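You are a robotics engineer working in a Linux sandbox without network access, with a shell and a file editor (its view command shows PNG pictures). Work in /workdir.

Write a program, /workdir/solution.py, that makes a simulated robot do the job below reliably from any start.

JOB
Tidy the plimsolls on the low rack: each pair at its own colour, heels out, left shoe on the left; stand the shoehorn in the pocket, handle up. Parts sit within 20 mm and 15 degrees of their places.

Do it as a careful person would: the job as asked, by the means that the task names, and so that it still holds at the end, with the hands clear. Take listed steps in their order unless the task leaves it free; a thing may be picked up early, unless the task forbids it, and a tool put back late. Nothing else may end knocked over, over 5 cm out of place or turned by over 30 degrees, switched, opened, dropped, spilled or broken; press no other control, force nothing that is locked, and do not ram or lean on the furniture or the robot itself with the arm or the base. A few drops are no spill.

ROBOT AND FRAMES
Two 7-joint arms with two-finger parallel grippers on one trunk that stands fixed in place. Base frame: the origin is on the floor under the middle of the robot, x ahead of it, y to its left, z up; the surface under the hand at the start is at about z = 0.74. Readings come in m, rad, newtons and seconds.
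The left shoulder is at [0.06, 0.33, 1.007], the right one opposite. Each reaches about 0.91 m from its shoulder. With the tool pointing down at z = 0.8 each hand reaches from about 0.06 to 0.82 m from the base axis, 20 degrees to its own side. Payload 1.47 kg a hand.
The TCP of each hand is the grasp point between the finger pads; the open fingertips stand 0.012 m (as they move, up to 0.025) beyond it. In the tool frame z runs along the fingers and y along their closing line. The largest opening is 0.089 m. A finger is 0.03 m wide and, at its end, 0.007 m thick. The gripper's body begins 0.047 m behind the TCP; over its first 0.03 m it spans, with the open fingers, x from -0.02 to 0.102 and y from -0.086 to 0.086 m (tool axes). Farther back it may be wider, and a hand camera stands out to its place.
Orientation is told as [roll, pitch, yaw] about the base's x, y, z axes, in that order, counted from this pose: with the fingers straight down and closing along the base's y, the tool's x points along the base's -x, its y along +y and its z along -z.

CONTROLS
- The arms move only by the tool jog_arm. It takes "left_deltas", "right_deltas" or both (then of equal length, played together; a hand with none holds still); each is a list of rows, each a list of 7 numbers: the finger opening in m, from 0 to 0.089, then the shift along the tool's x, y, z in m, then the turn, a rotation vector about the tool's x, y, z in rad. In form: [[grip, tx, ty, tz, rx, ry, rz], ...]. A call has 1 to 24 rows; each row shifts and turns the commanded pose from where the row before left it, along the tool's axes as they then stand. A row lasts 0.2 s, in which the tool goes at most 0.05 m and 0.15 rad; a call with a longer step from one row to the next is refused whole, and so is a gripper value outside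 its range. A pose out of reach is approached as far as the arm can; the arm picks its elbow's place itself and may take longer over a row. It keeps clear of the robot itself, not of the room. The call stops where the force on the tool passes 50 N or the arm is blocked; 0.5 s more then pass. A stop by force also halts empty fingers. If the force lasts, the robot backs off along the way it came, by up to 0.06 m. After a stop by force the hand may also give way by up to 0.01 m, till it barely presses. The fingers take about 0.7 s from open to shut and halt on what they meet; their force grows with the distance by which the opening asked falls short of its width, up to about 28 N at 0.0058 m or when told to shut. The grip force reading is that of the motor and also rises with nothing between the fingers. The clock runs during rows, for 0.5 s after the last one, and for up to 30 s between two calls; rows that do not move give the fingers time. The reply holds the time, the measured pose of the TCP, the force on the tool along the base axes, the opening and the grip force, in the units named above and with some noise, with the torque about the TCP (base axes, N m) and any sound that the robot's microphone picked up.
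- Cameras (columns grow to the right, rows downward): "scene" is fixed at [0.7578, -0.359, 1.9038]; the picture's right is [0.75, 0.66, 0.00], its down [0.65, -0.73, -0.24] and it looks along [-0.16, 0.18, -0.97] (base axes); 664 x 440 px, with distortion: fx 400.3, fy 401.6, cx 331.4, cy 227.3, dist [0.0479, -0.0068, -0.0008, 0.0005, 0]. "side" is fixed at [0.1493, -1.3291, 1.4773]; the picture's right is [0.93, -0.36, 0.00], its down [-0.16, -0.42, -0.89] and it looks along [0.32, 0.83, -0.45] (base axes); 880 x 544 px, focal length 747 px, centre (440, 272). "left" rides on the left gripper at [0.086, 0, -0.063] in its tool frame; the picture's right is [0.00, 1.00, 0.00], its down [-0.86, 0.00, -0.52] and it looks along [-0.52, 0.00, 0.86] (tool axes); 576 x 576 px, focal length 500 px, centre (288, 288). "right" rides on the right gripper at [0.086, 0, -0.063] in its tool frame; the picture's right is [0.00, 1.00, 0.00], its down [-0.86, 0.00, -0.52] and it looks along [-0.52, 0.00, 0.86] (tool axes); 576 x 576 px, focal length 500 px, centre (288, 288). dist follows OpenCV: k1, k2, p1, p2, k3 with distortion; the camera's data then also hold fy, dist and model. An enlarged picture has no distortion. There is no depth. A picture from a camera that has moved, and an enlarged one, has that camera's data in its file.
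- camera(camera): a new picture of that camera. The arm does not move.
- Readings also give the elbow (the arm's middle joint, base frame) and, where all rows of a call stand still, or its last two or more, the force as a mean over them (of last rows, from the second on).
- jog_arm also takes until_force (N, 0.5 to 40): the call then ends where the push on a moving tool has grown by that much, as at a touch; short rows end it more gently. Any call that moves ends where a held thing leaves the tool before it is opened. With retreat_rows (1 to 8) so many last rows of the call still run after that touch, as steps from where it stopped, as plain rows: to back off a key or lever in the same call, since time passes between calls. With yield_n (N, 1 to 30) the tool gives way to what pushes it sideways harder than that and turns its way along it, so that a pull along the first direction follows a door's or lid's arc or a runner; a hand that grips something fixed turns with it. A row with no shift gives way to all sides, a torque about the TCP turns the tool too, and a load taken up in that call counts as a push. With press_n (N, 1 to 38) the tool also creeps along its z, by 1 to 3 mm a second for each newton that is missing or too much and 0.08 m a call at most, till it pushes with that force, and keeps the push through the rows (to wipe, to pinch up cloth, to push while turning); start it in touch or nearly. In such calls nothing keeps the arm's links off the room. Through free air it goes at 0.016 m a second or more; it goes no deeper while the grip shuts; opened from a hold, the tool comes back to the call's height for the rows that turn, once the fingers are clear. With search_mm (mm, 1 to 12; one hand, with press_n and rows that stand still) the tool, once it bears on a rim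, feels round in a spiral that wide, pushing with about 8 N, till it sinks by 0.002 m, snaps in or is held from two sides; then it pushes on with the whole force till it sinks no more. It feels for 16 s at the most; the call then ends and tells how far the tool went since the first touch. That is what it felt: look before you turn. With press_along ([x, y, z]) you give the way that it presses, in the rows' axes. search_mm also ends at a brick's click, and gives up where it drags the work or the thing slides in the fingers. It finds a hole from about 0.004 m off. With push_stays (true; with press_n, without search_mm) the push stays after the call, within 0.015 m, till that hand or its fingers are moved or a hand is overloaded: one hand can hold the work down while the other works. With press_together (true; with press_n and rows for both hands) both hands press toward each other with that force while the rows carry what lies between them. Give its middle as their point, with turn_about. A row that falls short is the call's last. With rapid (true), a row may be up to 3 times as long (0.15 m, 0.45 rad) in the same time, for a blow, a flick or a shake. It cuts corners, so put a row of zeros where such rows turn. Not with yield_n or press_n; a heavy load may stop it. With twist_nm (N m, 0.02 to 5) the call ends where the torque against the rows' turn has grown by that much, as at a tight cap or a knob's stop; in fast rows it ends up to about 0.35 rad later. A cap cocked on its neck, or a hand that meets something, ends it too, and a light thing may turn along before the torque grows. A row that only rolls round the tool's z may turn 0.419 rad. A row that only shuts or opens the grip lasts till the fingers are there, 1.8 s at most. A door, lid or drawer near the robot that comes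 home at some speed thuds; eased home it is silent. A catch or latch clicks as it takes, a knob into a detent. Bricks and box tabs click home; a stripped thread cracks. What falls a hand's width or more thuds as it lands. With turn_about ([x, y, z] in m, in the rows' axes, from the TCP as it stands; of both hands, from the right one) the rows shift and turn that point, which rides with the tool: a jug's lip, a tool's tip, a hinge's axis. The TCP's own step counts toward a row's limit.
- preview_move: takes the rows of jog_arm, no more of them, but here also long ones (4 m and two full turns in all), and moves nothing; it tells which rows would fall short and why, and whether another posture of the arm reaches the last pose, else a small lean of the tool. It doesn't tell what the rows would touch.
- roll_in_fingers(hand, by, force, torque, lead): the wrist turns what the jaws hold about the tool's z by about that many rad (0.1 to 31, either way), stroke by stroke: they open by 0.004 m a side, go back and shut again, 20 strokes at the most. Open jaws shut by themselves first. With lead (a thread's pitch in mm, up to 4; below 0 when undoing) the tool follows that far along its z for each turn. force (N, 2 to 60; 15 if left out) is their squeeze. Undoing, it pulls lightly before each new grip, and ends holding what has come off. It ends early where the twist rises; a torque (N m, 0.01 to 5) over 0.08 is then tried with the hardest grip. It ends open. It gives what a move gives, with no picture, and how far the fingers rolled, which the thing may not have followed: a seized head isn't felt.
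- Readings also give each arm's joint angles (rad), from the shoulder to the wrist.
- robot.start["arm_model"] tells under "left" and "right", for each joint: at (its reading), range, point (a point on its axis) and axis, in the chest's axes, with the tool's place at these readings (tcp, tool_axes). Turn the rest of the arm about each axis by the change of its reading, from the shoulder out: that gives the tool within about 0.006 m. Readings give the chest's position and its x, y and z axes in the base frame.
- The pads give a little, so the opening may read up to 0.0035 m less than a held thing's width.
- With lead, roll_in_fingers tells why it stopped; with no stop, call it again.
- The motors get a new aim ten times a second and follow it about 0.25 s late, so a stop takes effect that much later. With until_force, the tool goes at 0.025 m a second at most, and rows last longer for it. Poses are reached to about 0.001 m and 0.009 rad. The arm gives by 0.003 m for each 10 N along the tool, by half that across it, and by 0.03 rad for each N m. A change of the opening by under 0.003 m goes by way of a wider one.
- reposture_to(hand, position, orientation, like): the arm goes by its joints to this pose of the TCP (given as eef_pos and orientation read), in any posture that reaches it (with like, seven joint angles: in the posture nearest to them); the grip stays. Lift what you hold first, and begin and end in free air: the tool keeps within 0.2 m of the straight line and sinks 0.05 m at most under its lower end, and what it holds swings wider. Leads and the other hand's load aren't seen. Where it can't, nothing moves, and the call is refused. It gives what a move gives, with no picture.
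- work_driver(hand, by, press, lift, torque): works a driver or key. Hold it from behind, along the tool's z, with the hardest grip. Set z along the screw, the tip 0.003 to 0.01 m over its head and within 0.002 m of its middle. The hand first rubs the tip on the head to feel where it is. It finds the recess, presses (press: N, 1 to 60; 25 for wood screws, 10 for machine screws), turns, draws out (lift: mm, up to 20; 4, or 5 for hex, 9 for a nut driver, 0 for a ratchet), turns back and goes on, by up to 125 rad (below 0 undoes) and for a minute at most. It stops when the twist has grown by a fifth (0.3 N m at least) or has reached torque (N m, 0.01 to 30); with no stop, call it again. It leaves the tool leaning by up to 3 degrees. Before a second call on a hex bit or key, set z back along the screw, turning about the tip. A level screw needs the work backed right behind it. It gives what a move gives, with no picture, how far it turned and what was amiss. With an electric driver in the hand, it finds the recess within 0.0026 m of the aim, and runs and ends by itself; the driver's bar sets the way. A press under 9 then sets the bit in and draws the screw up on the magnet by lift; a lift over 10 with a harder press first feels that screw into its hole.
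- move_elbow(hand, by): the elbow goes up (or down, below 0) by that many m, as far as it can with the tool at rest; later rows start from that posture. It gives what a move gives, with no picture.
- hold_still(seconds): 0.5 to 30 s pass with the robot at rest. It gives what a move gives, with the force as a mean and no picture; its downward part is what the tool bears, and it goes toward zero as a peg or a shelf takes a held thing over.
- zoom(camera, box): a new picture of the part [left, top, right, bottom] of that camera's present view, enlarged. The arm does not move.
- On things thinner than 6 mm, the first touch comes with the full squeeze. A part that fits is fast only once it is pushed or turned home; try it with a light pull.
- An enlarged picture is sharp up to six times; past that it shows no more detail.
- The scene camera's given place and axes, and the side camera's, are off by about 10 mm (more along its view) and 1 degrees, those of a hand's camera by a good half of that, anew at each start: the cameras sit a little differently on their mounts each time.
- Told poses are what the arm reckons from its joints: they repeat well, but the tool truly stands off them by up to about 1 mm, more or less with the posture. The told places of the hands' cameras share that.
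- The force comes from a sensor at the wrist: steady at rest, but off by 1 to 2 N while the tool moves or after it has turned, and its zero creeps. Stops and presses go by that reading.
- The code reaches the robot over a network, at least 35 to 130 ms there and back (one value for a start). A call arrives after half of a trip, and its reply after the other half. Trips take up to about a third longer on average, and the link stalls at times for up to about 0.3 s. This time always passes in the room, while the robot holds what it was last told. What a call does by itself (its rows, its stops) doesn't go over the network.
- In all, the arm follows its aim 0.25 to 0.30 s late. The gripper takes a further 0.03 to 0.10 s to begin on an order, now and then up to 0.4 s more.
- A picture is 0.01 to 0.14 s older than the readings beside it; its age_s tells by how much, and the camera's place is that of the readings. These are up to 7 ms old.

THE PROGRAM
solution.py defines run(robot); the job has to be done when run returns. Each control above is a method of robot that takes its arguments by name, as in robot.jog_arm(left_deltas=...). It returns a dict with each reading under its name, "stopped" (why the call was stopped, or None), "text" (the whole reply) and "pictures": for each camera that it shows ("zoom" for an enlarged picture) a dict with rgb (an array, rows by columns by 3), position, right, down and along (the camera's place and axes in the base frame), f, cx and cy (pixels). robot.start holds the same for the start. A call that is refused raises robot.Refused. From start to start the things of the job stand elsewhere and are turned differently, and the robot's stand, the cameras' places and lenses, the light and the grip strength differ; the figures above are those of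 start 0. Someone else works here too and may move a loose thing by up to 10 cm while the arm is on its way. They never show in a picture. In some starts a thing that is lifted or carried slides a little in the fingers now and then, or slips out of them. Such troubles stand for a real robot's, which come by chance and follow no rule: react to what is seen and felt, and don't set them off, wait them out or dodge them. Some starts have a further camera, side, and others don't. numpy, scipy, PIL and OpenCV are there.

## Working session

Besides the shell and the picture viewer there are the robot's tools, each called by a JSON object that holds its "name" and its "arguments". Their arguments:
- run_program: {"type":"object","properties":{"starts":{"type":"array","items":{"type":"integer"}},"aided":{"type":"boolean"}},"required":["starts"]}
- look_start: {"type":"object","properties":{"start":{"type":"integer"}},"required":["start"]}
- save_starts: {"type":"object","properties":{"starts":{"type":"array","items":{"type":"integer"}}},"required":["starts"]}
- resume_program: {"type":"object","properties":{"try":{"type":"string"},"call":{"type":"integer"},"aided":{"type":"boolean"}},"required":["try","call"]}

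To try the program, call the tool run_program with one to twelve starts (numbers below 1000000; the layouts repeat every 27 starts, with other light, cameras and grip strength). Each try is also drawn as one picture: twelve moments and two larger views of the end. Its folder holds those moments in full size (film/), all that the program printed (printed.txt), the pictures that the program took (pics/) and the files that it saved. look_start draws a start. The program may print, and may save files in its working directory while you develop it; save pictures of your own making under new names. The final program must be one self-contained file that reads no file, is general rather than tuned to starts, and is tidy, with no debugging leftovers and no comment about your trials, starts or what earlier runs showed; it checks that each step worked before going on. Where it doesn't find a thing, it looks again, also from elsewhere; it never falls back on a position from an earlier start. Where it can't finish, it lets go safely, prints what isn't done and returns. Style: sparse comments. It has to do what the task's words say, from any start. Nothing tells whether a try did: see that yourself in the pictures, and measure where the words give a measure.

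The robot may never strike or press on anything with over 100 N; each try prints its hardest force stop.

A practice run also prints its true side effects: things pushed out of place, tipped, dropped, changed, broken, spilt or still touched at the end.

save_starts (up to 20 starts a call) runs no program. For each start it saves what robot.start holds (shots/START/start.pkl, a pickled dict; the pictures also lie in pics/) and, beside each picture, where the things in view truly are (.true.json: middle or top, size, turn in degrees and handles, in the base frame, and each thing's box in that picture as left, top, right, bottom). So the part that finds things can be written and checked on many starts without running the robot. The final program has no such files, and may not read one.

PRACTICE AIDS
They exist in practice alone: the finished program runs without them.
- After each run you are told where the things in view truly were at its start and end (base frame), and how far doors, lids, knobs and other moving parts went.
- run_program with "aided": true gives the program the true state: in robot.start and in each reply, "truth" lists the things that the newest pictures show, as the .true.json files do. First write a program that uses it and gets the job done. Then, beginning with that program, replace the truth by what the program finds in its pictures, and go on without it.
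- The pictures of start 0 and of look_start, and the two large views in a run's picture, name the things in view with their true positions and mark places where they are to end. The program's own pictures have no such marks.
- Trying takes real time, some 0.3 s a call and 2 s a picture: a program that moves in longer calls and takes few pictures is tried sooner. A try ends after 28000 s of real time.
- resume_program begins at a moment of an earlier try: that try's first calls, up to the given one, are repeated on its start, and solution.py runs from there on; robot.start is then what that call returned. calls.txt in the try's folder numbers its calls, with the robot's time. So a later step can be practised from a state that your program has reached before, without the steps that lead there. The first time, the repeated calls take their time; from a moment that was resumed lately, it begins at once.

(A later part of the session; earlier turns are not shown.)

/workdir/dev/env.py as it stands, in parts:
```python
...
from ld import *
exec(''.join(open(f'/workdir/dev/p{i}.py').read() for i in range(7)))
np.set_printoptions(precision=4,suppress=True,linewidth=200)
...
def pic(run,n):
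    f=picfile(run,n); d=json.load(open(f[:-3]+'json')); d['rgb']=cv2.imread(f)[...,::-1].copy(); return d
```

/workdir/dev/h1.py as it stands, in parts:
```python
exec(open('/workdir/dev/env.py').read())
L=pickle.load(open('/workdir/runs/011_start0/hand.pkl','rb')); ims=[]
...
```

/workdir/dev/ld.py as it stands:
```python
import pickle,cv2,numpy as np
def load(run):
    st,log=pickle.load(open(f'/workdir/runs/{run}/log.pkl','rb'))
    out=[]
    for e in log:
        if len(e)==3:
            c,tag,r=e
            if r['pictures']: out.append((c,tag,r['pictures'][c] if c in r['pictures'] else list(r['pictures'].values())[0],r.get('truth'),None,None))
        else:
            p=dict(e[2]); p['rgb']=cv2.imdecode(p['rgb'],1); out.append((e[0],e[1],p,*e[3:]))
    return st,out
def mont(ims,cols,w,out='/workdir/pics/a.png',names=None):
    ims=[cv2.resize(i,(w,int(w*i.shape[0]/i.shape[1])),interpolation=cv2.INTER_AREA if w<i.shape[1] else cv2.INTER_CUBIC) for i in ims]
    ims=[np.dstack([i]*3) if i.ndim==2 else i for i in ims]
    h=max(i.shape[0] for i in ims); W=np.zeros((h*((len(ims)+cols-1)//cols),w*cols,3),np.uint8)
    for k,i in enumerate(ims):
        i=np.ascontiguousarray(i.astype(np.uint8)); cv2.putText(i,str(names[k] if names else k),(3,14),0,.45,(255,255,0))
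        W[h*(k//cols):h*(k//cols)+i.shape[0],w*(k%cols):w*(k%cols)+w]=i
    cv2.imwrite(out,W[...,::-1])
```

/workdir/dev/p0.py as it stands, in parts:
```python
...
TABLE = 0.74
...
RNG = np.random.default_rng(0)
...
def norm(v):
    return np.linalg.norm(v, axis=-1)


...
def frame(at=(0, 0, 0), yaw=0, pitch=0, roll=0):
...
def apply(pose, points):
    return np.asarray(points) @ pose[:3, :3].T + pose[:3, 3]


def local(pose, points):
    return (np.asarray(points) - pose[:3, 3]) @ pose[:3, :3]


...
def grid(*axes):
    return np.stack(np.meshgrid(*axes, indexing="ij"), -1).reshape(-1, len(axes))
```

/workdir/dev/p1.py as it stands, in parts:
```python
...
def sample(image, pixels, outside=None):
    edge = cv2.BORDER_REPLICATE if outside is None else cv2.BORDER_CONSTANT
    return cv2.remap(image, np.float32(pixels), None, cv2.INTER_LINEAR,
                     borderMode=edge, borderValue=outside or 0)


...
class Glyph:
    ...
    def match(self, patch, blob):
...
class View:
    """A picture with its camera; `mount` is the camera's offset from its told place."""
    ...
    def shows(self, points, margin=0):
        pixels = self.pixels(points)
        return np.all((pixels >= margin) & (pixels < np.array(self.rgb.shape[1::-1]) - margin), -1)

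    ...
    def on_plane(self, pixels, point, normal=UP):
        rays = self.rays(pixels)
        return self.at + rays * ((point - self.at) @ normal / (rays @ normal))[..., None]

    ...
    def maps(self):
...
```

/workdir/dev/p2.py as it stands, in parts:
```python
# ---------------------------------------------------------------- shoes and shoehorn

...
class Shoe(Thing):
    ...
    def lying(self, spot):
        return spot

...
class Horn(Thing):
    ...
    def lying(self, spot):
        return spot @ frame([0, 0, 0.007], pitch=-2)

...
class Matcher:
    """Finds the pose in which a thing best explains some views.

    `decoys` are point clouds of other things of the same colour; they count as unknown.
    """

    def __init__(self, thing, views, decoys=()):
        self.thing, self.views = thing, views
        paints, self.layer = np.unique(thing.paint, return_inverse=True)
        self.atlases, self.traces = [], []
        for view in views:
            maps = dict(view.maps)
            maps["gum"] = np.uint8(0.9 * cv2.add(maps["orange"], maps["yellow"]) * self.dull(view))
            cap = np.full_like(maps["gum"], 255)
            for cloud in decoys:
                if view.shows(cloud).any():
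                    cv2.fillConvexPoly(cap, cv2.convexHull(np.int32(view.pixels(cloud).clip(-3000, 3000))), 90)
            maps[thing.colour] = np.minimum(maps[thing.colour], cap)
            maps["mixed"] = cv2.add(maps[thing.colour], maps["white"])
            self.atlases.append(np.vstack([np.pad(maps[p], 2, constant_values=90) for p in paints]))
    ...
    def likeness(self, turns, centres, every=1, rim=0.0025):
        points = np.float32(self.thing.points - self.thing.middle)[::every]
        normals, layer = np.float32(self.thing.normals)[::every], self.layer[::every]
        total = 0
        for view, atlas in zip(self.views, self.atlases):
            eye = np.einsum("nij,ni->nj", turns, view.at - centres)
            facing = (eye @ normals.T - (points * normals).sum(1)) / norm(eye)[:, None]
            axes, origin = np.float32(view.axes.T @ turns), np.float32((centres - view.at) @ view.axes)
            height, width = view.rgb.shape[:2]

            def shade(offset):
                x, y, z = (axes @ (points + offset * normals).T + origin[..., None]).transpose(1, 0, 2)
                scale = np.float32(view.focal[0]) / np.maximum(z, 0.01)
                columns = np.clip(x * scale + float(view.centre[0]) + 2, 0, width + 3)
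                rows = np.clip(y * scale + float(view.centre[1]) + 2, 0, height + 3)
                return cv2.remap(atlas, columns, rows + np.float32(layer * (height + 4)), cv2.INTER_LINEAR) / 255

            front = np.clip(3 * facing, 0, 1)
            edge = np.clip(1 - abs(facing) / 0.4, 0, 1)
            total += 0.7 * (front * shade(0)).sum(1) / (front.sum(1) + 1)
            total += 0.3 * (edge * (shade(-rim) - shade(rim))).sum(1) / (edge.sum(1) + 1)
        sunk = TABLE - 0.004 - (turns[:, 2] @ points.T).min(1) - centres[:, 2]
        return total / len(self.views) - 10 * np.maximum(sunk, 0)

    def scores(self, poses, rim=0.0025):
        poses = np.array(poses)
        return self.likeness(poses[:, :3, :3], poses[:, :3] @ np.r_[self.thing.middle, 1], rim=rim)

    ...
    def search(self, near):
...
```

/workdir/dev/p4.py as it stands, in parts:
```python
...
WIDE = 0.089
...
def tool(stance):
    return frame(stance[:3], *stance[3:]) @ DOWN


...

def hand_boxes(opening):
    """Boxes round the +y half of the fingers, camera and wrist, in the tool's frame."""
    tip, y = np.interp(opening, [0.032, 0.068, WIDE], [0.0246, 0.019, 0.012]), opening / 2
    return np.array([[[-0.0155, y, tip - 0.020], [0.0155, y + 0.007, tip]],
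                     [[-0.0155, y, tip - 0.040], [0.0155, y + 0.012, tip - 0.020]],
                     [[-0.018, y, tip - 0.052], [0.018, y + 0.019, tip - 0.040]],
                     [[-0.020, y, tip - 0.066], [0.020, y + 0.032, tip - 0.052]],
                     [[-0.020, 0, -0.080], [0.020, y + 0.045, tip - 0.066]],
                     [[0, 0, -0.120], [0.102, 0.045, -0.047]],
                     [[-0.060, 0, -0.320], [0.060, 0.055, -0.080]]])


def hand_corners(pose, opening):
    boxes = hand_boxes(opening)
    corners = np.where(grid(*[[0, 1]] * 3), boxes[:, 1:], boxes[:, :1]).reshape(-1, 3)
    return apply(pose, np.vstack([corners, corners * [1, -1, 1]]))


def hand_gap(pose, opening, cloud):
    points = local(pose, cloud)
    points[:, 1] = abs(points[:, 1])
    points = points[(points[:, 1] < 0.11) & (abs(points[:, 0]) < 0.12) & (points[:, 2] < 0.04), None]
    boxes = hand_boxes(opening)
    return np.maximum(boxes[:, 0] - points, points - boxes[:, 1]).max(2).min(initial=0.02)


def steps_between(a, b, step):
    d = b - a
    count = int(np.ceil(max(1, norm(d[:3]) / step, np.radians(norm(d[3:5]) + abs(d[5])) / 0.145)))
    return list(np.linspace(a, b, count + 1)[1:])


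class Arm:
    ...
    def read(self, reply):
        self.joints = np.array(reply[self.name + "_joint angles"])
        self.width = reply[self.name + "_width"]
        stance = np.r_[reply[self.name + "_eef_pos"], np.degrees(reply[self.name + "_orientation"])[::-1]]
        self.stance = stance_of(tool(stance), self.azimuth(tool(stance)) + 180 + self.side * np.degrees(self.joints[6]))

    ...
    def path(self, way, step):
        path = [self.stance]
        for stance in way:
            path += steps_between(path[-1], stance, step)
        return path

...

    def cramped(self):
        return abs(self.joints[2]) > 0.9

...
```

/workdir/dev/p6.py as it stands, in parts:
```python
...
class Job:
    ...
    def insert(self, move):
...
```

View /workdir/pics/a.png

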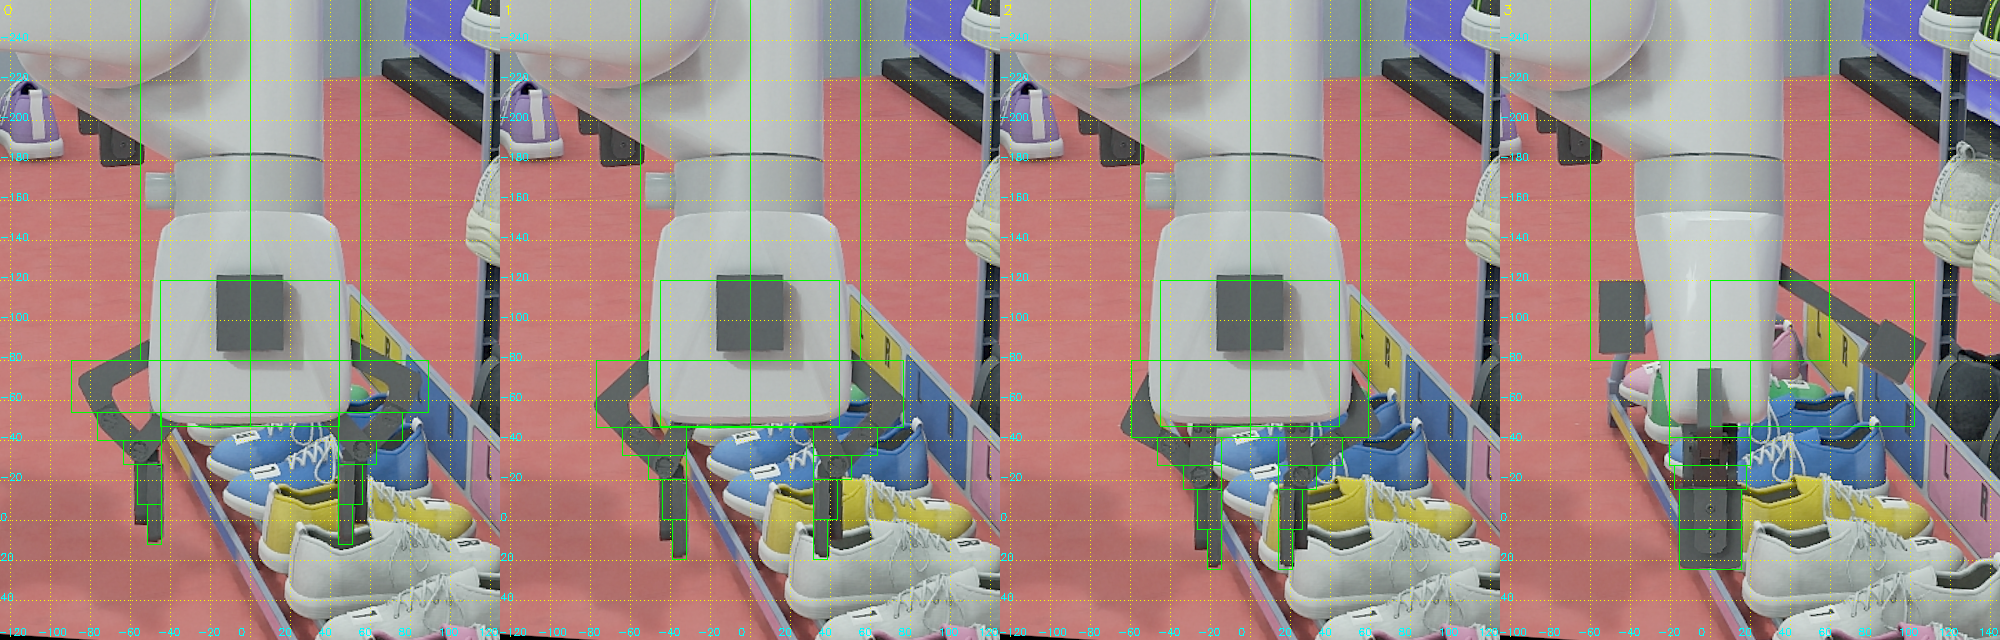

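```bash
cd /workdir && python3 - <<'E'
import re
def sub(f,a,b,n=1):
    s=open(f).read(); assert s.count(a)>=1,(f,a); open(f,'w').write(s.replace(a,b) if n==0 else s.replace(a,b,n))
s=open('dev/p4.py').read()
a=s[s.index('def hand_boxes'):s.index('def hand_corners')]
sub('dev/p4.py',a,'''def hand_boxes(opening):
    """Boxes round the +y half of the fingers, their links, the camera and the wrist, in the tool's frame."""
    tip, y = np.interp(opening, [0.032, 0.068, WIDE], [0.0246, 0.019, 0.012]), opening / 2
    knuckle = 0.0555 + 0.355 * opening
    return np.array([[[-0.0155, y, tip - 0.040], [0.0155, y + 0.007, tip]],
                     [[-0.009, y, tip - 0.040], [0.009, y + 0.0125, tip - 0.010]],
                     [[-0.016, y - 0.002, tip - 0.052], [0.016, y + 0.020, tip - 0.040]],
                     [[-0.016, y, tip - 0.066], [0.016, knuckle - 0.012, tip - 0.052]],
                     [[-0.020, 0, -0.080], [0.020, knuckle, tip - 0.066]],
                     [[0, 0, -0.130], [0.104, 0.045, -0.055]],
                     [[-0.060, 0, -0.320], [0.060, 0.055, -0.080]]])


''')
s=open('dev/p4.py').read()
a=s[s.index('def hand_gap'):s.index('def steps_between')]
sub('dev/p4.py',a,'''def box_gaps(boxes, points):
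    points = np.where([False, True, False], abs(points), points)[:, None]
    return np.maximum(boxes[:, 0] - points, points - boxes[:, 1]).max(2).min(1)


def hand_gap(pose, opening, cloud):
    points = local(pose, cloud)
    near = (abs(points[:, 1]) < 0.11) & (abs(points[:, 0]) < 0.12) & (points[:, 2] < 0.04)
    return box_gaps(hand_boxes(opening), points[near]).min(initial=0.02)


''')
sub('dev/p4.py','''    def cramped(self):''','''    def sees(self, view, points):
        """Which points show in its picture, past the fingers."""
        hand, fingers = tool(self.stance), hand_boxes(self.width)[:4]
        sights = np.linspace(local(hand, points), local(hand, view.at), 20)
        return view.shows(points, 10) & np.all([box_gaps(fingers, s) > 0.002 for s in sights], 0)

    def cramped(self):''')
sub('dev/p2.py','''    `decoys` are point clouds of other things of the same colour; they count as unknown.
    """

    def __init__(self, thing, views, decoys=()):
        self.thing, self.views = thing, views
        paints, self.layer = np.unique(thing.paint, return_inverse=True)
''','''    `decoys` are point clouds of other things of the same colour; they count as unknown.
    `part` picks the points of the thing that are not hidden.
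    """

    def __init__(self, thing, views, decoys=(), part=slice(None)):
        self.thing, self.views = thing, views
        paints, layer = np.unique(thing.paint, return_inverse=True)
        self.surface = np.float32(thing.points - thing.middle)[part], np.float32(thing.normals)[part], layer[part]
''')
sub('dev/p2.py','''        points = np.float32(self.thing.points - self.thing.middle)[::every]
        normals, layer = np.float32(self.thing.normals)[::every], self.layer[::every]
''','''        points, normals, layer = (values[::every] for values in self.surface)
''')
E
cat > dev/sub.py <<'E'
def sub(f,a,b):
    f='/workdir/dev/'+f+'.py'; s=open(f).read(); assert s.count(a)==1,(f,s.count(a),a); open(f,'w').write(s.replace(a,b))
def span(f,a,z,b):
    f='/workdir/dev/'+f+'.py'; s=open(f).read(); assert s.count(a)==1,(f,s.count(a),a); i=s.index(a); j=s.index(z,i+1); open(f,'w').write(s[:i]+b+s[j:])
E
cat >> dev/env.py <<'E'
import re
def nums(s): return np.array([float(x) for x in re.findall(r'-?\d+\.?\d*(?:e-?\+?\d+)?',s)])
class FakeArm(Arm):
    def __init__(s): pass
def replay(run):
    """yields (n,line,arm,view getter)"""
    arm=FakeArm(); mounts=None
    for l in open(f'/workdir/runs/{run}/trace.txt'):
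        m=re.match(r' *\d+ #(\d+) (.*)',l)
        if not m: continue
        n,l=int(m[1]),m[2]
        if l.startswith('SURVEY'): mounts=dict(zip('lr',nums(l[l.index('[array'):l.index('lost')]).reshape(2,6)/1000))
        m=re.match(r' +(jog_|repo) (.) \d+ (\[.*?\]) (\[.*?\]) j .* w (\S+)',l)
        if m: arm=FakeArm(); arm.stance=np.r_[nums(m[3]),nums(m[4])]; arm.width=float(m[5]); arm.mount=mounts[m[2]] if mounts else np.zeros(6)
        yield n,l,arm,(lambda n=n,arm=arm:View(pic(run,n),arm.mount))
E
cat > dev/h2.py <<'E'
exec(open('/workdir/dev/env.py').read())
shifts = grid(*[np.arange(-0.024, 0.025, 0.004)] * 2, [0]); R=[]
for run in ('009_start1','009_start10','009_start26'):
  for n,l,arm,gv in replay(run):
    m=re.search(r'confirm (.*?) (True|False) true (\[.*?\]) y(\S+) t\S+ d(\[.*?\])',l)
    if not m: continue
    t=Horn() if m[1]=='shoehorn' else Shoe(*m[1].split()[:2]); c=nums(m[3])+nums(m[5])/1000
    if m[1]=='shoehorn' and not 60<abs(float(m[4]))<120: continue
    pose=frame(c,float(m[4]),-2*(m[1]=='shoehorn'))@frame(-t.middle); v=gv(); out=[]
    for k,d in enumerate((0,.015,.03,.06)):
        a=RNG.uniform(0,7); P=frame(d*np.array([np.cos(a),np.sin(a),0]))@pose
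        part=arm.sees(v,apply(P,t.points)); t0=time.time()
        if part.sum()<5: out+=[0,0,0]; continue
        s=Matcher(t,[v],part=part).scores([frame(x)@P for x in shifts])
        out+=[s[len(s)//2],s.max(),norm(shifts[s.argmax()])*1000]
    R.append(out)
    if out[0]<.55 or out[2]>6 or m[1]=='shoehorn': print(run,n,m[1],arm.stance[2],np.round(out,2))
R=np.array(R); print(len(R),time.time()-t0); print(np.percentile(R,[0,5,50,95,100],axis=0).round(2))
for k in range(4): print(((R[:,3*k]>.45)&(R[:,3*k+1]-R[:,3*k]<.06)).mean(), ((R[:,3*k+1]>.47)&(R[:,3*k+2]<9)).mean())
E
python3 dev/h2.py
```

```text
009_start1 181 pink L plimsoll 0.837 [ 0.57  0.63  8.94  0.38  0.7  12.65  0.3   0.62 26.83  0.37  0.56 12.65]
009_start1 227 blue R plimsoll 0.943 [ 0.66  0.68  8.    0.26  0.69 16.    0.35  0.62 24.33  0.26  0.4  24.33]
009_start1 247 blue L plimsoll 0.781 [ 0.16  0.25 24.33  0.17  0.25 24.33  0.12  0.32 23.32  0.09  0.55 25.3 ]
009_start1 309 orange L plimsoll 0.782 [ 0.64  0.64  8.94  0.39  0.67  8.94  0.26  0.57 26.83 -0.01  0.42 31.24]
009_start1 341 shoehorn 0.944 [ 0.74  0.74  0.    0.32  0.71 12.65  0.07  0.43 26.83  0.    0.08 31.24]
009_start1 345 shoehorn 0.771 [ 0.76  0.79  4.    0.3   0.77 11.31  0.12  0.37 24.33 -0.01  0.46 28.84]
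009_start10 68 yellow R plimsoll 0.827 [ 0.51  0.56  8.    0.4   0.55  8.94  0.37  0.49 16.49  0.41  0.41  0.  ]
009_start10 268 green R plimsoll 0.994 [ 0.63  0.69  8.94  0.32  0.71 20.    0.19  0.62 28.84  0.19  0.34 20.4 ]
009_start10 373 pink L plimsoll 0.994 [ 0.52  0.81  4.    0.44  0.76 12.65  0.28  0.81 26.83  0.18  0.34 33.94]
009_start10 515 shoehorn 0.993 [ 0.67  0.67  0.    0.15  0.65 14.42  0.06  0.47 33.94  0.    0.21 24.  ]
009_start10 519 shoehorn 0.771 [ 0.56  0.6   8.    0.51  0.64 12.    0.07  0.63 28.84 -0.01  0.43 33.94]
009_start26 74 green L plimsoll 0.837 [ 0.59  0.61  8.94  0.37  0.67 11.31  0.32  0.62 25.61  0.38  0.51  8.94]
009_start26 155 blue R plimsoll 0.944 [ 0.5   0.74  4.    0.36  0.72  8.94  0.23  0.73 31.24  0.2   0.44 17.89]
009_start26 158 blue R plimsoll 0.828 [ 0.54  0.54  0.    0.47  0.5  16.    0.26  0.59 24.33  0.18  0.39 24.33]
009_start26 215 blue L plimsoll 0.793 [ 0.57  0.58 24.    0.18  0.58 26.83  0.22  0.52 28.84  0.05  0.4  17.89]
009_start26 238 green R plimsoll 0.83 [ 0.54  0.62  4.    0.33  0.66 12.65  0.23  0.67 31.24  0.16  0.29 16.49]
009_start26 280 pink L plimsoll 0.837 [ 0.47  0.58  5.66  0.54  0.57  5.66  0.32  0.6  25.3   0.12  0.45 12.65]
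009_start26 302 orange L plimsoll 0.826 [ 0.55  0.61  8.94  0.22  0.65 16.    0.32  0.56 28.84  0.33  0.5  16.49]
009_start26 433 shoehorn 0.944 [ 0.83  0.83  0.    0.18  0.88 16.49  0.33  0.84 25.3   0.    0.06 25.3 ]
009_start26 448 shoehorn 0.944 [ 0.83  0.83  0.    0.22  0.82 12.65  0.19  0.61 28.84  0.    0.04 33.94]
009_start26 463 shoehorn 0.944 [ 0.86  0.88  4.    0.48  0.73 16.49  0.46  0.79 24.33 -0.    0.05 26.83]
009_start26 467 shoehorn 0.773 [ 0.81  0.84  4.    0.52  0.82 14.42  0.09  0.51 25.3   0.2   0.73 25.61]
130 0.03792285919189453
[[ 0.16  0.25  0.    0.15  0.25  5.66  0.06  0.32  8.94 -0.01  0.04  0.  ]
 [ 0.55  0.58  0.    0.18  0.55  8.94  0.15  0.41 20.    0.    0.23 11.31]
 [ 0.65  0.68  4.    0.34  0.69 14.42  0.26  0.6  25.46  0.18  0.4  24.33]
 [ 0.81  0.82  8.52  0.6   0.82 20.    0.42  0.77 31.24  0.39  0.58 32.73]
 [ 0.86  0.88 24.33  0.73  0.88 26.83  0.52  0.84 33.94  0.6   0.73 33.94]]
0.8692307692307693 0.9846153846153847
0.06153846153846154 0.1
0.0 0.007692307692307693
0.0 0.015384615384615385
```

```bash
cd /workdir && grep -E '!!' runs/009_start1/trace.txt | cut -c1-200; grep -E '#24[2-7] ' runs/009_start1/trace.txt | cut -c1-150;  sed -n '/MOVE shoehorn/,$p' runs/009_start1/trace.txt | cut -c1-130;  sed -n '/#610 MOVE/,$p' runs/009_start26/trace.txt | cut -c1-130 | tail -n 20
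```

```text
  220 #130 !! short ['row 19 (row 19: joint 1 at its end (1 is at the shoulder); short by 0.014 m and 0.0 rad)']
  220 #131 !! short ['row 1 (row 1: joint 1 at its end (1 is at the shoulder); short by 0.036 m and 0.0 rad)']
  408 #247 !!   confirm blue L plimsoll False true [0.494, 0.162, 0.774] y-90.0 t0 d[-28.  89.  -4.] misfit 9.000
  410 #248 !! pick failed blue L plimsoll
  415 #252 !! find blue L plimsoll True flat [-0.149  0.161  0.   ] y-91 t0 90.0 t0 d[-1. -1. -4.]
  404 #243     jog_ l 12 [0.47  0.267 0.945] [92.  8. -0.] j [-0.3 -0.2  0.4  2.3  0.2  1.  -1.6] w 0.064 F [0.1, 0.0, 0.0] 
  404 #244   confirm blue L plimsoll True true [0.468, 0.251, 0.774] y-89.0 t0 d[-2.  0. -4.] misfit 0.025
  405 #245     jog_ l 4 [0.469 0.266 0.842] [92.  8.  0.] j [-0.3  0.   0.4  2.4  0.2  0.7 -1.6] w 0.064 F [0.4, -0.2, 0.1] 
  408 #246     jog_ l 13 [0.469 0.267 0.781] [92.  8.  0.] j [-0.3  0.2  0.4  2.5  0.2  0.5 -1.6] w 0.064 F [0.1, -0.2, 0.0] 
  408 #247   score blue L plimsoll 0.19
  408 #247 !!   confirm blue L plimsoll False true [0.494, 0.162, 0.774] y-90.0 t0 d[-28.  89.  -4.] misfit 9.000
  550 #338 MOVE shoehorn right [ 0.058  0.    48.     0.   ] cost 133 [-0.203 -0.235  0.007] y-91 t2 -> [-0.001 -0.548  0.103] y-9
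  556 #340     jog_ r 23 [ 0.443 -0.291  0.944] [-90.  46.   0.] j [ 1.3 -1.2 -1.4  2.4 -0.4  1.1 -1.3] w 0.0397 F [0.4, 0.0, 0.5]
  556 #341   score shoehorn 0.75
  556 #341   confirm shoehorn True true [0.443, -0.235, 0.747] y-90.0 t88 d[1. 1. 0.] misfit 9.000
  558 #342     jog_ r 4 [ 0.444 -0.291  0.831] [-90.  46.   0.] j [ 1.4 -1.2 -1.7  2.4 -0.6  0.8 -1.4] w 0.0397 F [-0.1, -0.1, 0.3
  561 #343     jog_ r 14 [ 0.443 -0.291  0.768] [-90.  45.  -0.] j [ 1.5 -1.2 -1.9  2.4 -0.7  0.8 -1.4] w 0.0397 F [-0.7, -0.2, 0.
  562 #344     jog_ r 1 [ 0.443 -0.291  0.771] [-90.  45.  -0.] j [ 1.5 -1.2 -1.9  2.4 -0.7  0.8 -1.4] w 0.0397 F [-0.2, 0.1, -0.2
  562 #345   score shoehorn 0.72
  562 #345   confirm shoehorn True true [0.443, -0.235, 0.747] y-90.0 t88 d[1. 1. 0.] misfit 9.000
  564 #346     jog_ r 1 [ 0.443 -0.291  0.771] [-90.  45.  -0.] j [ 1.5 -1.2 -1.9  2.4 -0.7  0.8 -1.4] w 0.0205 F [-0.1, 0.2, -0.3
  565 #347     jog_ r 3 [ 0.443 -0.292  0.83 ] [-90.  46.  -0.] j [ 1.4 -1.2 -1.7  2.4 -0.6  0.9 -1.4] w 0.0205 F [-0.1, 0.1, -0.7
  568 #348     jog_ r 13 [ 0.498 -0.525  0.985] [-90.  23.   0.] j [ 1.4 -1.  -1.5  1.7 -0.6  1.5 -1.5] w 0.0205 F [-0.2, 0.3, -0.
  571 #349     jog_ r 11 [ 0.649 -0.522  1.034] [-89. -42.   0.] j [ 2.3 -0.7 -2.   1.4 -1.3  1.7 -1.2] w 0.0205 F [-0.2, 0.1, 0.1
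  571 #350   regauge [ 0. -0.  0.] y0 t0 true [0.649, -0.543, 0.977] y-86.0 t0 d[ 1. -0. -1.]
  572 #351     jog_ r 1 [ 0.647 -0.524  1.026] [-89. -43.  -0.] j [ 2.3 -0.7 -2.   1.4 -1.3  1.7 -1.2] w 0.0205 F [-0.3, 0.2, 0.2]
  579 #352     jog_ r 22 [ 0.648 -0.523  0.9  ] [-89. -43.  -1.] j [ 2.3 -0.8 -2.1  1.6 -1.4  1.5 -1. ] w 0.0205 F [0.1, -0.2, -0.
  579 #353   blade in True
  580 #354     jog_ r 1 [ 0.648 -0.523  0.9  ] [-89. -43.  -1.] j [ 2.3 -0.8 -2.1  1.6 -1.4  1.5 -1. ] w 0.0602 F [0.2, 0.1, -0.1]
  582 #355     jog_ r 3 [ 0.647 -0.483  0.944] [-89. -43.  -1.] j [ 2.4 -0.8 -2.   1.6 -1.4  1.6 -1. ] w 0.0602 F [-0.2, -0.5, -0.
  584 #356     jog_ r 11 [ 0.299 -0.5    1.06 ] [-126.    0.    0.] j [ 0.7 -1.1 -0.7  2.3 -0.7  1.8 -0.8] w 0.0605 F [-0.3, -0.2,
  587 #357     jog_ r 9 [ 0.648 -0.489  1.02 ] [-89.  -5.  -0.] j [ 2.2 -0.9 -1.8  1.2 -0.9  1.7 -1.4] w 0.089 F [0.2, -0.3, -0.4]
  590 #359     jog_ r 9 [ 0.6   -0.519  1.022] [-30.  -5.   0.] j [ 1.8 -0.9 -1.5  1.5 -1.   1.6 -2.4] w 0.089 F [0.3, -0.3, 0.1] 
  590 #360   horn stands True true [0.646, -0.542, 0.839] y-84.0 t2 d[ 2. -3.  4.]
  592 #361     jog_ r 9 [ 0.3   -0.499  1.06 ] [-96.  -0.   0.] j [ 0.7 -1.1 -0.7  2.3 -0.6  1.8 -1.3] w 0.089 F [0.3, -0.1, -0.7]
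 1060 #623     jog_ l 11 [0.606 0.679 1.035] [ 89. -42.  -0.] j [ 2.  -0.6 -2.   1.5 -1.3  1.4 -1.4] w 0.0204 F [0.0, -0.4, -0.1] 
 1060 #624 !!   regauge [ 0.001 -0.    -0.002] y0 t3 true [0.606, 0.702, 0.978] y-89.0 t0 d[-1.  1. -1.]
 1061 #625     jog_ l 1 [0.606 0.681 1.027] [ 89. -39.  -0.] j [ 2.  -0.6 -2.   1.5 -1.3  1.4 -1.5] w 0.0204 F [-0.1, -0.2, -0.1] 
 1065 #626     jog_ l 22 [0.607 0.681 0.961] [ 89. -39.  -0.] j [ 2.  -0.7 -2.   1.6 -1.4  1.3 -1.3] w 0.0204 F [0.1, 0.1, 0.7] st
 1067 #627     jog_ l 4 [0.607 0.681 1.036] [ 89. -39.  -0.] j [ 2.  -0.7 -2.   1.5 -1.3  1.4 -1.5] w 0.0204 F [0.3, 0.1, -0.6] 
 1067 #628   regauge [-0. -0.  0.] y0 t0 true [0.607, 0.701, 0.977] y-89.0 t3 d[-1.  0.  0.]
 1068 #629     jog_ l 1 [0.606 0.678 1.026] [ 89. -39.  -0.] j [ 2.  -0.7 -2.   1.5 -1.3  1.4 -1.4] w 0.0204 F [0.2, 0.2, 0.1] 
 1072 #630     jog_ l 22 [0.607 0.678 0.961] [ 89. -39.  -0.] j [ 2.  -0.7 -2.   1.6 -1.4  1.3 -1.3] w 0.0204 F [0.0, 0.1, 0.4] st
 1073 #631     jog_ l 4 [0.607 0.677 1.037] [ 89. -39.  -1.] j [ 2.  -0.7 -2.   1.5 -1.3  1.4 -1.5] w 0.0204 F [0.2, 0.0, -0.2] 
 1073 #632   regauge [-0. -0.  0.] y0 t0 true [0.607, 0.697, 0.978] y-89.0 t3 d[-1.  1.  0.]
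 1075 #633     jog_ l 1 [0.606 0.686 1.025] [ 89. -39.  -1.] j [ 1.9 -0.7 -2.   1.5 -1.3  1.4 -1.5] w 0.0204 F [0.1, 0.3, -0.5] 
 1082 #634     jog_ l 22 [0.607 0.685 0.902] [ 89. -39.  -1.] j [ 2.  -0.8 -2.1  1.6 -1.5  1.3 -1.3] w 0.0204 F [-0.2, 0.0, -0.2] 
 1082 #635   blade in True
 1083 #636     jog_ l 1 [0.607 0.685 0.901] [ 89. -39.  -1.] j [ 2.  -0.8 -2.1  1.6 -1.5  1.3 -1.3] w 0.0592 F [-0.2, 0.1, 0.0] 
 1084 #637     jog_ l 3 [0.605 0.647 0.948] [ 89. -39.  -1.] j [ 2.  -0.7 -2.   1.7 -1.4  1.3 -1.3] w 0.0592 F [-0.5, 0.3, -0.1] 
 1087 #638     jog_ l 11 [0.301 0.5   1.06 ] [108.  -0.  -0.] j [ 0.6 -1.  -0.7  2.3 -0.6  1.7 -1.2] w 0.0592 F [-0.3, 0.4, -0.2] 
 1090 #639     jog_ l 9 [0.605 0.647 1.022] [89. -5.  0.] j [ 2.  -0.9 -1.9  1.1 -0.9  1.7 -1.7] w 0.0887 F [0.1, 0.3, 0.1] 
 1092 #641     jog_ l 9 [0.556 0.674 1.021] [29. -5.  0.] j [ 1.7 -0.9 -1.6  1.4 -1.   1.6 -2.7] w 0.0887 F [-0.1, 0.3, -0.5] 
 1092 #642   horn stands True true [0.607, 0.711, 0.838] y-91.0 t9 d[ -1. -10.   5.]
 1095 #643     jog_ l 9 [0.3   0.501 1.061] [95. -0.  0.] j [ 0.5 -1.  -0.7  2.3 -0.6  1.7 -1.5] w 0.0887 F [0.1, 0.1, -0.1] 
```

```bash
cd /workdir && cat > dev/h3.py <<'E'
exec(open('/workdir/dev/env.py').read())
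def edges(view):
    """Left and right edge of the held shoehorn in each row of the picture above the fingers."""
    purple = view.maps["purple"][:360] > 127
    middle = int(np.median(np.nonzero(purple[150:, 200:376])[1])) + 200
    left, right = np.argmin(purple[:, middle::-1], 1), np.argmin(purple[:, middle:], 1)
    rows = np.flatnonzero(left * right)
    return np.stack([np.c_[middle - left[rows] + 0.5, rows], np.c_[middle + right[rows] - 0.5, rows]])
def profile(view,e,pose):
    a,b=local(pose,view.on_plane(e,pose[:3,3],pose[:3,2]))
    return (a+b)[:,0]/2,abs(a-b)[:,1],(a+b)[:,1]/2
ims=[]
for run,a,bs in (('009_start1',345,[350]),('009_start10',519,[524,528]),('009_start26',619,[624,628,632])):
    V={}
    for n,l,arm,gv in replay(run):
        if 'confirm shoehorn' in l: 
            m=re.search(r'confirm (.*?) (True|False) true (\[.*?\]) y(\S+) t\S+ d(\[.*?\])',l); ref=(gv,arm,nums(m[3]))
        if n in bs: V[n]=gv(),arm
    v0,arm0=ref[0](),ref[1]; h=Horn(); P=h.lying(frame([*ref[2][:2],TABLE],arm0.stance[3]))
    grip=np.linalg.inv(tool(arm0.stance))@P
    cam=lambda v:np.r_[np.c_[v.axes,v.at],[[0,0,0,1]]]
    x0,w0,_=profile(v0,edges(v0),P); print(run,(x0[::30]*1000).round(),(w0[::30]*1000).round(1))
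    for n in bs:
        v,arm=V[n]; before=cam(v)@np.linalg.inv(cam(v0))@P; e=edges(v); pivot=frame([.055,0,0])
        def slid(s): return before @ pivot @ frame([s[0], 0, s[1]], pitch=s[2]) @ np.linalg.inv(pivot)
        def err(s):
            x,w,_=profile(v,e,slid(s)); return np.r_[w-np.interp(x,x0,w0),s[1]*float(sys.argv[1])]
        for s0 in ([0,0,0],[.008,0,5],[-.008,0,-8]):
            r=least_squares(err,s0,x_scale=[.001,.001,1],loss='soft_l1',f_scale=.0003); print(' ',n,(r.x*[1000,1000,1]).round(1),np.percentile(abs(r.fun),[50,80])*1000,'tip',(local(before,apply(slid(r.x),[-.0875,0,0]))*1000).round(1))
        im=v.rgb.copy(); im[e[...,1].astype(int),e[...,0].round().astype(int)]=(0,255,0); ims.append(im[:400,150:430])
    im=v0.rgb.copy(); e=edges(v0); im[e[...,1].astype(int),e[...,0].round().astype(int)]=(0,255,0); ims.append(im[:400,150:430])
mont([ims[i] for i in (0,1,2,4,8)]+[pic('009_start1',353)['rgb'][:400,150:430],pic('009_start26',635)['rgb'][:400,150:430]],7,280)
E
python3 dev/h3.py 0; python3 dev/h3.py 3
```

```text
009_start1 [-86. -74. -62. -51. -40. -30. -20.   2.  10.  19.] [ 9.5 20.2 18.9 17.8 17.5 15.  12.6  5.8  6.   7.2]
  350 [ 26.4 120.5 -30.7] [0.9067 1.5752] tip [-41.1   0.   47.7]
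  350 [ 27.9 116.5 -29.2] [1.1218 1.8038] tip [-41.6  -0.   47. ]
  350 [ 34.4 104.2  15.1] [0.355  1.7736] tip [-48.2  -0.  141.4]
009_start10 [-80. -69. -59. -49. -39. -30. -21. -13.   7.  15.  22.] [28.7 26.4 13.8 14.6 19.9 16.6 13.7  9.1  4.6  5.7  7. ]
  524 [39.7 33.4  2.4] [3.0754 8.4595] tip [-47.7  -0.   39.4]
  524 [ 38.5  66.2 -19.4] [2.9681 4.5865] tip [-40.9  -0.   18.8]
  524 [33.5 54.8  0.4] [1.4173 5.7214] tip [-54.   -0.   55.7]
  528 [30.8 20.9 18.2] [0.9897 4.2453] tip [-49.5   0.   65.5]
  528 [ 38.   66.3 -18.9] [3.0044 4.2959] tip [-41.8   0.   20.2]
  528 [ 29.7  84.8 -17.8] [2.0022 4.6572] tip [-51.    0.   41.3]
009_start26 [-85. -73. -62. -51. -40. -30. -20. -11.  -2.   7.  15.  23.] [17.4 22.7 23.1 22.9 23.3 22.3 20.4 23.6 19.9  9.4 10.3 17.5]
  624 [ -3.4 -14.3  34.5] [3.0709 4.288 ] tip [-65.8   0.   66.4]
  624 [  1.  -10.3  31.4] [2.943  4.5338] tip [-65.6  -0.   64. ]
  624 [ -3.4 -14.3  34.5] [3.0657 4.285 ] tip [-65.8  -0.   66.5]
  628 [ -4.2 -14.7  35.2] [3.0072 4.318 ] tip [-65.7   0.   67.4]
  628 [19.1 51.8 -7.4] [1.098  7.7555] tip [-67.2  -0.   33.5]
  628 [ 9.9 16.1 14. ] [2.7473 4.7415] tip [-73.4   0.   50.6]
  632 [  0.9 -13.8  33.8] [2.6032 5.0959] tip [-62.6  -0.   65.4]
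  632 [-17.1 -40.9  54.9] [2.1159 5.2215] tip [-44.   -0.   75.7]
  632 [ -1.4 -16.   35.8] [2.704  4.6693] tip [-62.    0.   67.3]
009_start1 [-86. -74. -62. -51. -40. -30. -20.   2.  10.  19.] [ 9.5 20.2 18.9 17.8 17.5 15.  12.6  5.8  6.   7.2]
  350 [ 18.8 -36.1  46.6] [2.2039 3.1238] tip [-24.   -0.   67.5]
  350 [41.6 -0.3 23.9] [3.001  4.1559] tip [-33.7   0.   57.4]
  350 [21.8  7.6 35.3] [0.7632 1.2728] tip [-39.5   0.   90. ]
009_start10 [-80. -69. -59. -49. -39. -30. -21. -13.   7.  15.  22.] [28.7 26.4 13.8 14.6 19.9 16.6 13.7  9.1  4.6  5.7  7. ]
  524 [37.6 34.5  2.1] [2.3698 8.8407] tip [-49.8  -0.   39.8]
  524 [37.7 16.8 11. ] [2.8778 8.5457] tip [-47.1   0.   44.1]
  524 [23.7  0.1 30.4] [0.917  4.3512] tip [-44.2  -0.   72.2]
  528 [36.   4.9 14.3] [2.4177 9.5777] tip [-47.1   0.   40.2]
  528 [35.8  4.7 15.5] [2.8327 9.1716] tip [-46.5   0.   42.7]
  528 [24.   0.1 30.2] [0.8936 4.5618] tip [-44.1   0.   71.7]
009_start26 [-85. -73. -62. -51. -40. -30. -20. -11.  -2.   7.  15.  23.] [17.4 22.7 23.1 22.9 23.3 22.3 20.4 23.6 19.9  9.4 10.3 17.5]
  624 [ 2.6 -5.7 27.9] [3.083  4.3992] tip [-68.3   0.   61. ]
  624 [ 2.9 -0.9 24.8] [3.266  3.9929] tip [-71.5   0.   59. ]
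  624 [-2.  -5.  28.2] [2.3752 4.1169] tip [-72.6   0.   62.4]
  628 [ 4.5 -1.  24.9] [3.0743 4.4283] tip [-69.8  -0.   59. ]
  628 [ 4.2 -8.  29.5] [2.6505 5.3266] tip [-64.9   0.   62.2]
  628 [-0.5 -3.6 27.1] [2.6601 3.9514] tip [-72.4  -0.   61.3]
  632 [  0.9 -10.2  31.3] [2.9441 4.486 ] tip [-65.8   0.   64. ]
  632 [ 7.3 -7.2 27.9] [2.2829 6.2693] tip [-63.7  -0.   59.5]
  632 [ -3.9 -11.8  33. ] [2.6929 4.1549] tip [-68.4   0.   65.8]
```

View /workdir/pics/a.png

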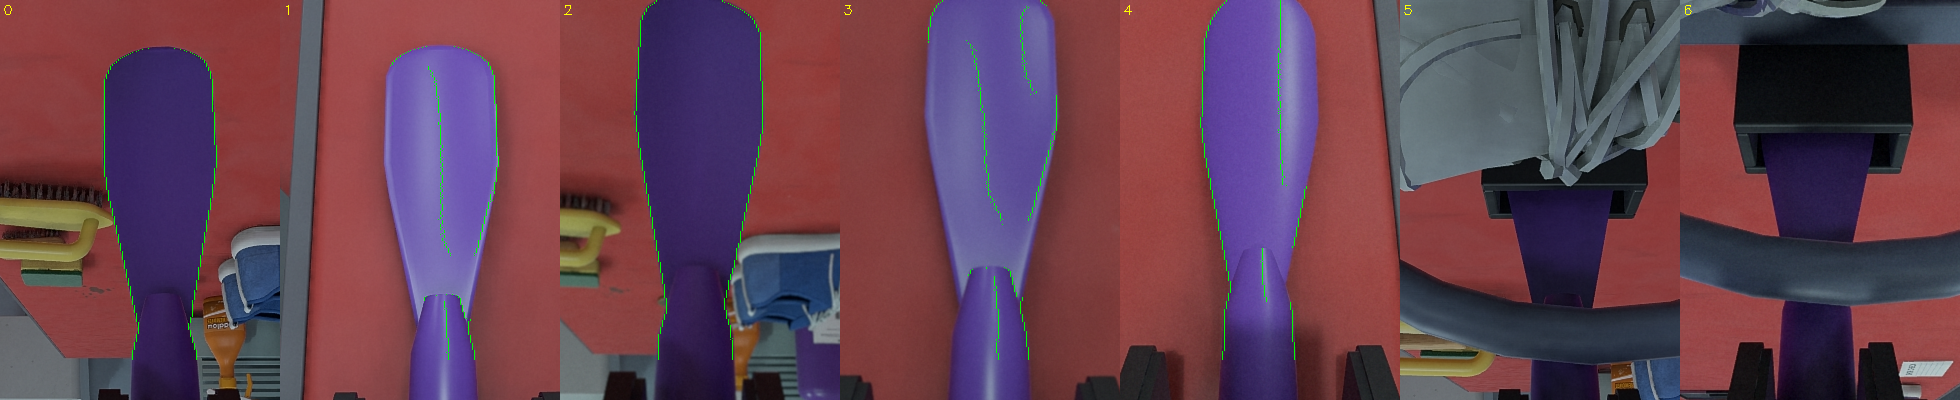

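```bash
cd /workdir && python3 - <<'E'
import sys; sys.path.insert(0,'dev')
from sub import *
span('h3','def edges','def profile','''def edges(view, mask):
    """Left and right edge of the held shoehorn in each row of the picture above the fingers."""
    mask = mask[:345]
    middle = 200 + int(np.convolve(mask[150:, 200:376].sum(0), np.hanning(60), "same").argmax())
    left, right = np.argmin(mask[:, middle::-1], 1), np.argmin(mask[:, middle:], 1)
    rows = np.flatnonzero(np.minimum(left, right) > 10)
    rough = np.stack([np.c_[middle - left[rows], rows], np.c_[middle + right[rows], rows]])
    offsets = np.arange(-3, 4)
    steps = norm(np.diff([np.float32(sample(view.rgb, rough + [d, 0])) for d in offsets], axis=0)) ** 2 + 0.1
    return rough + np.stack([np.tensordot(offsets[1:] - 0.5, steps / steps.sum(0), 1), 0 * rough[..., 1]], -1)
''')
s=open('dev/h3.py').read().replace('edges(v0)','edges(v0,v0.maps["red"]<100)').replace('edges(v);','edges(v,v.maps["purple"]>127);')
open('dev/h3.py','w').write(s)
E
python3 dev/h3.py 0; python3 dev/h3.py 3
```

```text
009_start1 [-87. -74. -63. -52. -41. -30. -20. -11.  -1.   7.] [10.7 35.9 36.1 35.7 35.6 32.2 27.9 23.9 20.1 16.4]
  350 [-0.3  1.1 -1. ] [0.0996 0.178 ] tip [-87.8   0.   -1.4]
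  350 [-0.3  1.1 -1. ] [0.0996 0.178 ] tip [-87.8   0.   -1.4]
  350 [-0.3  1.1 -1. ] [0.0996 0.1761] tip [-87.8  -0.   -1.4]
009_start10 [-80. -69. -59. -49. -39. -30. -21. -13.  -5.   3.  11.  18.] [29.6 36.2 36.2 36.4 35.7 32.8 29.1 25.5 22.  18.7 15.6 17.4]
  524 [-1.8 -4.6 -0.2] [0.0824 0.1666] tip [-89.3  -0.   -5.2]
  524 [-1.8 -4.6 -0.2] [0.0824 0.1666] tip [-89.3   0.   -5.2]
  524 [-1.8 -4.6 -0.2] [0.0824 0.1666] tip [-89.3   0.   -5.2]
  528 [-1.8 -4.8  0.3] [0.0695 0.1391] tip [-89.3  -0.   -4.2]
  528 [-1.8 -4.8  0.3] [0.0695 0.1391] tip [-89.3   0.   -4.2]
  528 [-1.8 -4.8  0.3] [0.0695 0.1391] tip [-89.3   0.   -4.2]
009_start26 [-85. -73. -62. -51. -40. -30. -20. -11.  -2.   7.  15.  23.] [23.1 33.8 34.8 34.8 34.7 31.9 27.9 23.9 20.2 16.5 16.6 18.3]
  624 [-0.5  0.3 -0.8] [0.0635 0.1396] tip [-88.    0.   -1.6]
  624 [-0.5  0.3 -0.8] [0.0635 0.1396] tip [-88.    0.   -1.6]
  624 [-0.5  0.3 -0.8] [0.0635 0.1396] tip [-88.   -0.   -1.6]
  628 [-0.5 -0.  -0.6] [0.06   0.1253] tip [-88.    0.   -1.4]
  628 [-0.5 -0.  -0.6] [0.06   0.1253] tip [-88.   -0.   -1.4]
  628 [-0.5 -0.  -0.6] [0.06   0.1253] tip [-88.   -0.   -1.4]
  632 [-0.5 -0.  -0.5] [0.0549 0.1293] tip [-88.   -0.   -1.4]
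  632 [-0.5 -0.  -0.5] [0.0549 0.1293] tip [-88.   -0.   -1.4]
  632 [-0.5 -0.  -0.5] [0.0549 0.1293] tip [-88.   -0.   -1.4]
009_start1 [-87. -74. -63. -52. -41. -30. -20. -11.  -1.   7.] [10.7 35.9 36.1 35.7 35.6 32.2 27.9 23.9 20.1 16.4]
  350 [-0.3  0.1 -0.6] [0.105  0.1886] tip [-87.8  -0.   -1.4]
  350 [-0.3  0.1 -0.6] [0.105  0.1886] tip [-87.8   0.   -1.4]
  350 [-0.3  0.1 -0.6] [0.105  0.1886] tip [-87.8   0.   -1.4]
009_start10 [-80. -69. -59. -49. -39. -30. -21. -13.  -5.   3.  11.  18.] [29.6 36.2 36.2 36.4 35.7 32.8 29.1 25.5 22.  18.7 15.6 17.4]
  524 [-1.8 -3.4 -0.8] [0.0845 0.2224] tip [-89.3  -0.   -5.3]
  524 [-1.8 -3.4 -0.8] [0.0845 0.2224] tip [-89.3  -0.   -5.3]
  524 [-1.8 -3.4 -0.8] [0.0845 0.2224] tip [-89.3   0.   -5.3]
  528 [-1.8 -3.6 -0.3] [0.0688 0.1654] tip [-89.3   0.   -4.3]
  528 [-1.8 -3.6 -0.3] [0.0688 0.1654] tip [-89.3   0.   -4.3]
  528 [-1.8 -3.6 -0.3] [0.0688 0.1654] tip [-89.3   0.   -4.3]
009_start26 [-85. -73. -62. -51. -40. -30. -20. -11.  -2.   7.  15.  23.] [23.1 33.8 34.8 34.8 34.7 31.9 27.9 23.9 20.2 16.5 16.6 18.3]
  624 [-0.5  0.  -0.7] [0.0676 0.1338] tip [-88.    0.   -1.6]
  624 [-0.5  0.  -0.7] [0.0676 0.1338] tip [-88.    0.   -1.6]
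  624 [-0.5  0.  -0.7] [0.0676 0.1338] tip [-88.   -0.   -1.6]
  628 [-0.5 -0.  -0.6] [0.0598 0.1255] tip [-88.    0.   -1.4]
  628 [-0.5 -0.  -0.6] [0.0598 0.1255] tip [-88.   -0.   -1.4]
  628 [-0.5 -0.  -0.6] [0.0598 0.1255] tip [-88.   -0.   -1.4]
  632 [-0.5 -0.  -0.5] [0.0548 0.1297] tip [-88.    0.   -1.4]
  632 [-0.5 -0.  -0.5] [0.0549 0.1296] tip [-88.    0.   -1.4]
  632 [-0.5 -0.  -0.5] [0.0548 0.1297] tip [-88.   -0.   -1.4]
```

```bash
cd /workdir && cat > /tmp/a.py <<'E'
exec(open('/workdir/dev/env.py').read())
ims=[]
for run,ns in (('009_start10',(519,524)),('009_start1',(345,350))):
  for n in ns:
    im=pic(run,n)['rgb']; im=np.uint8(255*(im/255)**.6)[:,170:410].copy()
    im[::48,::3]=(0,255,0); im[::3,::40]=(0,255,0); ims.append(im)
mont(ims,4,400)
E
python3 /tmp/a.py
```

```text
(no output)
```

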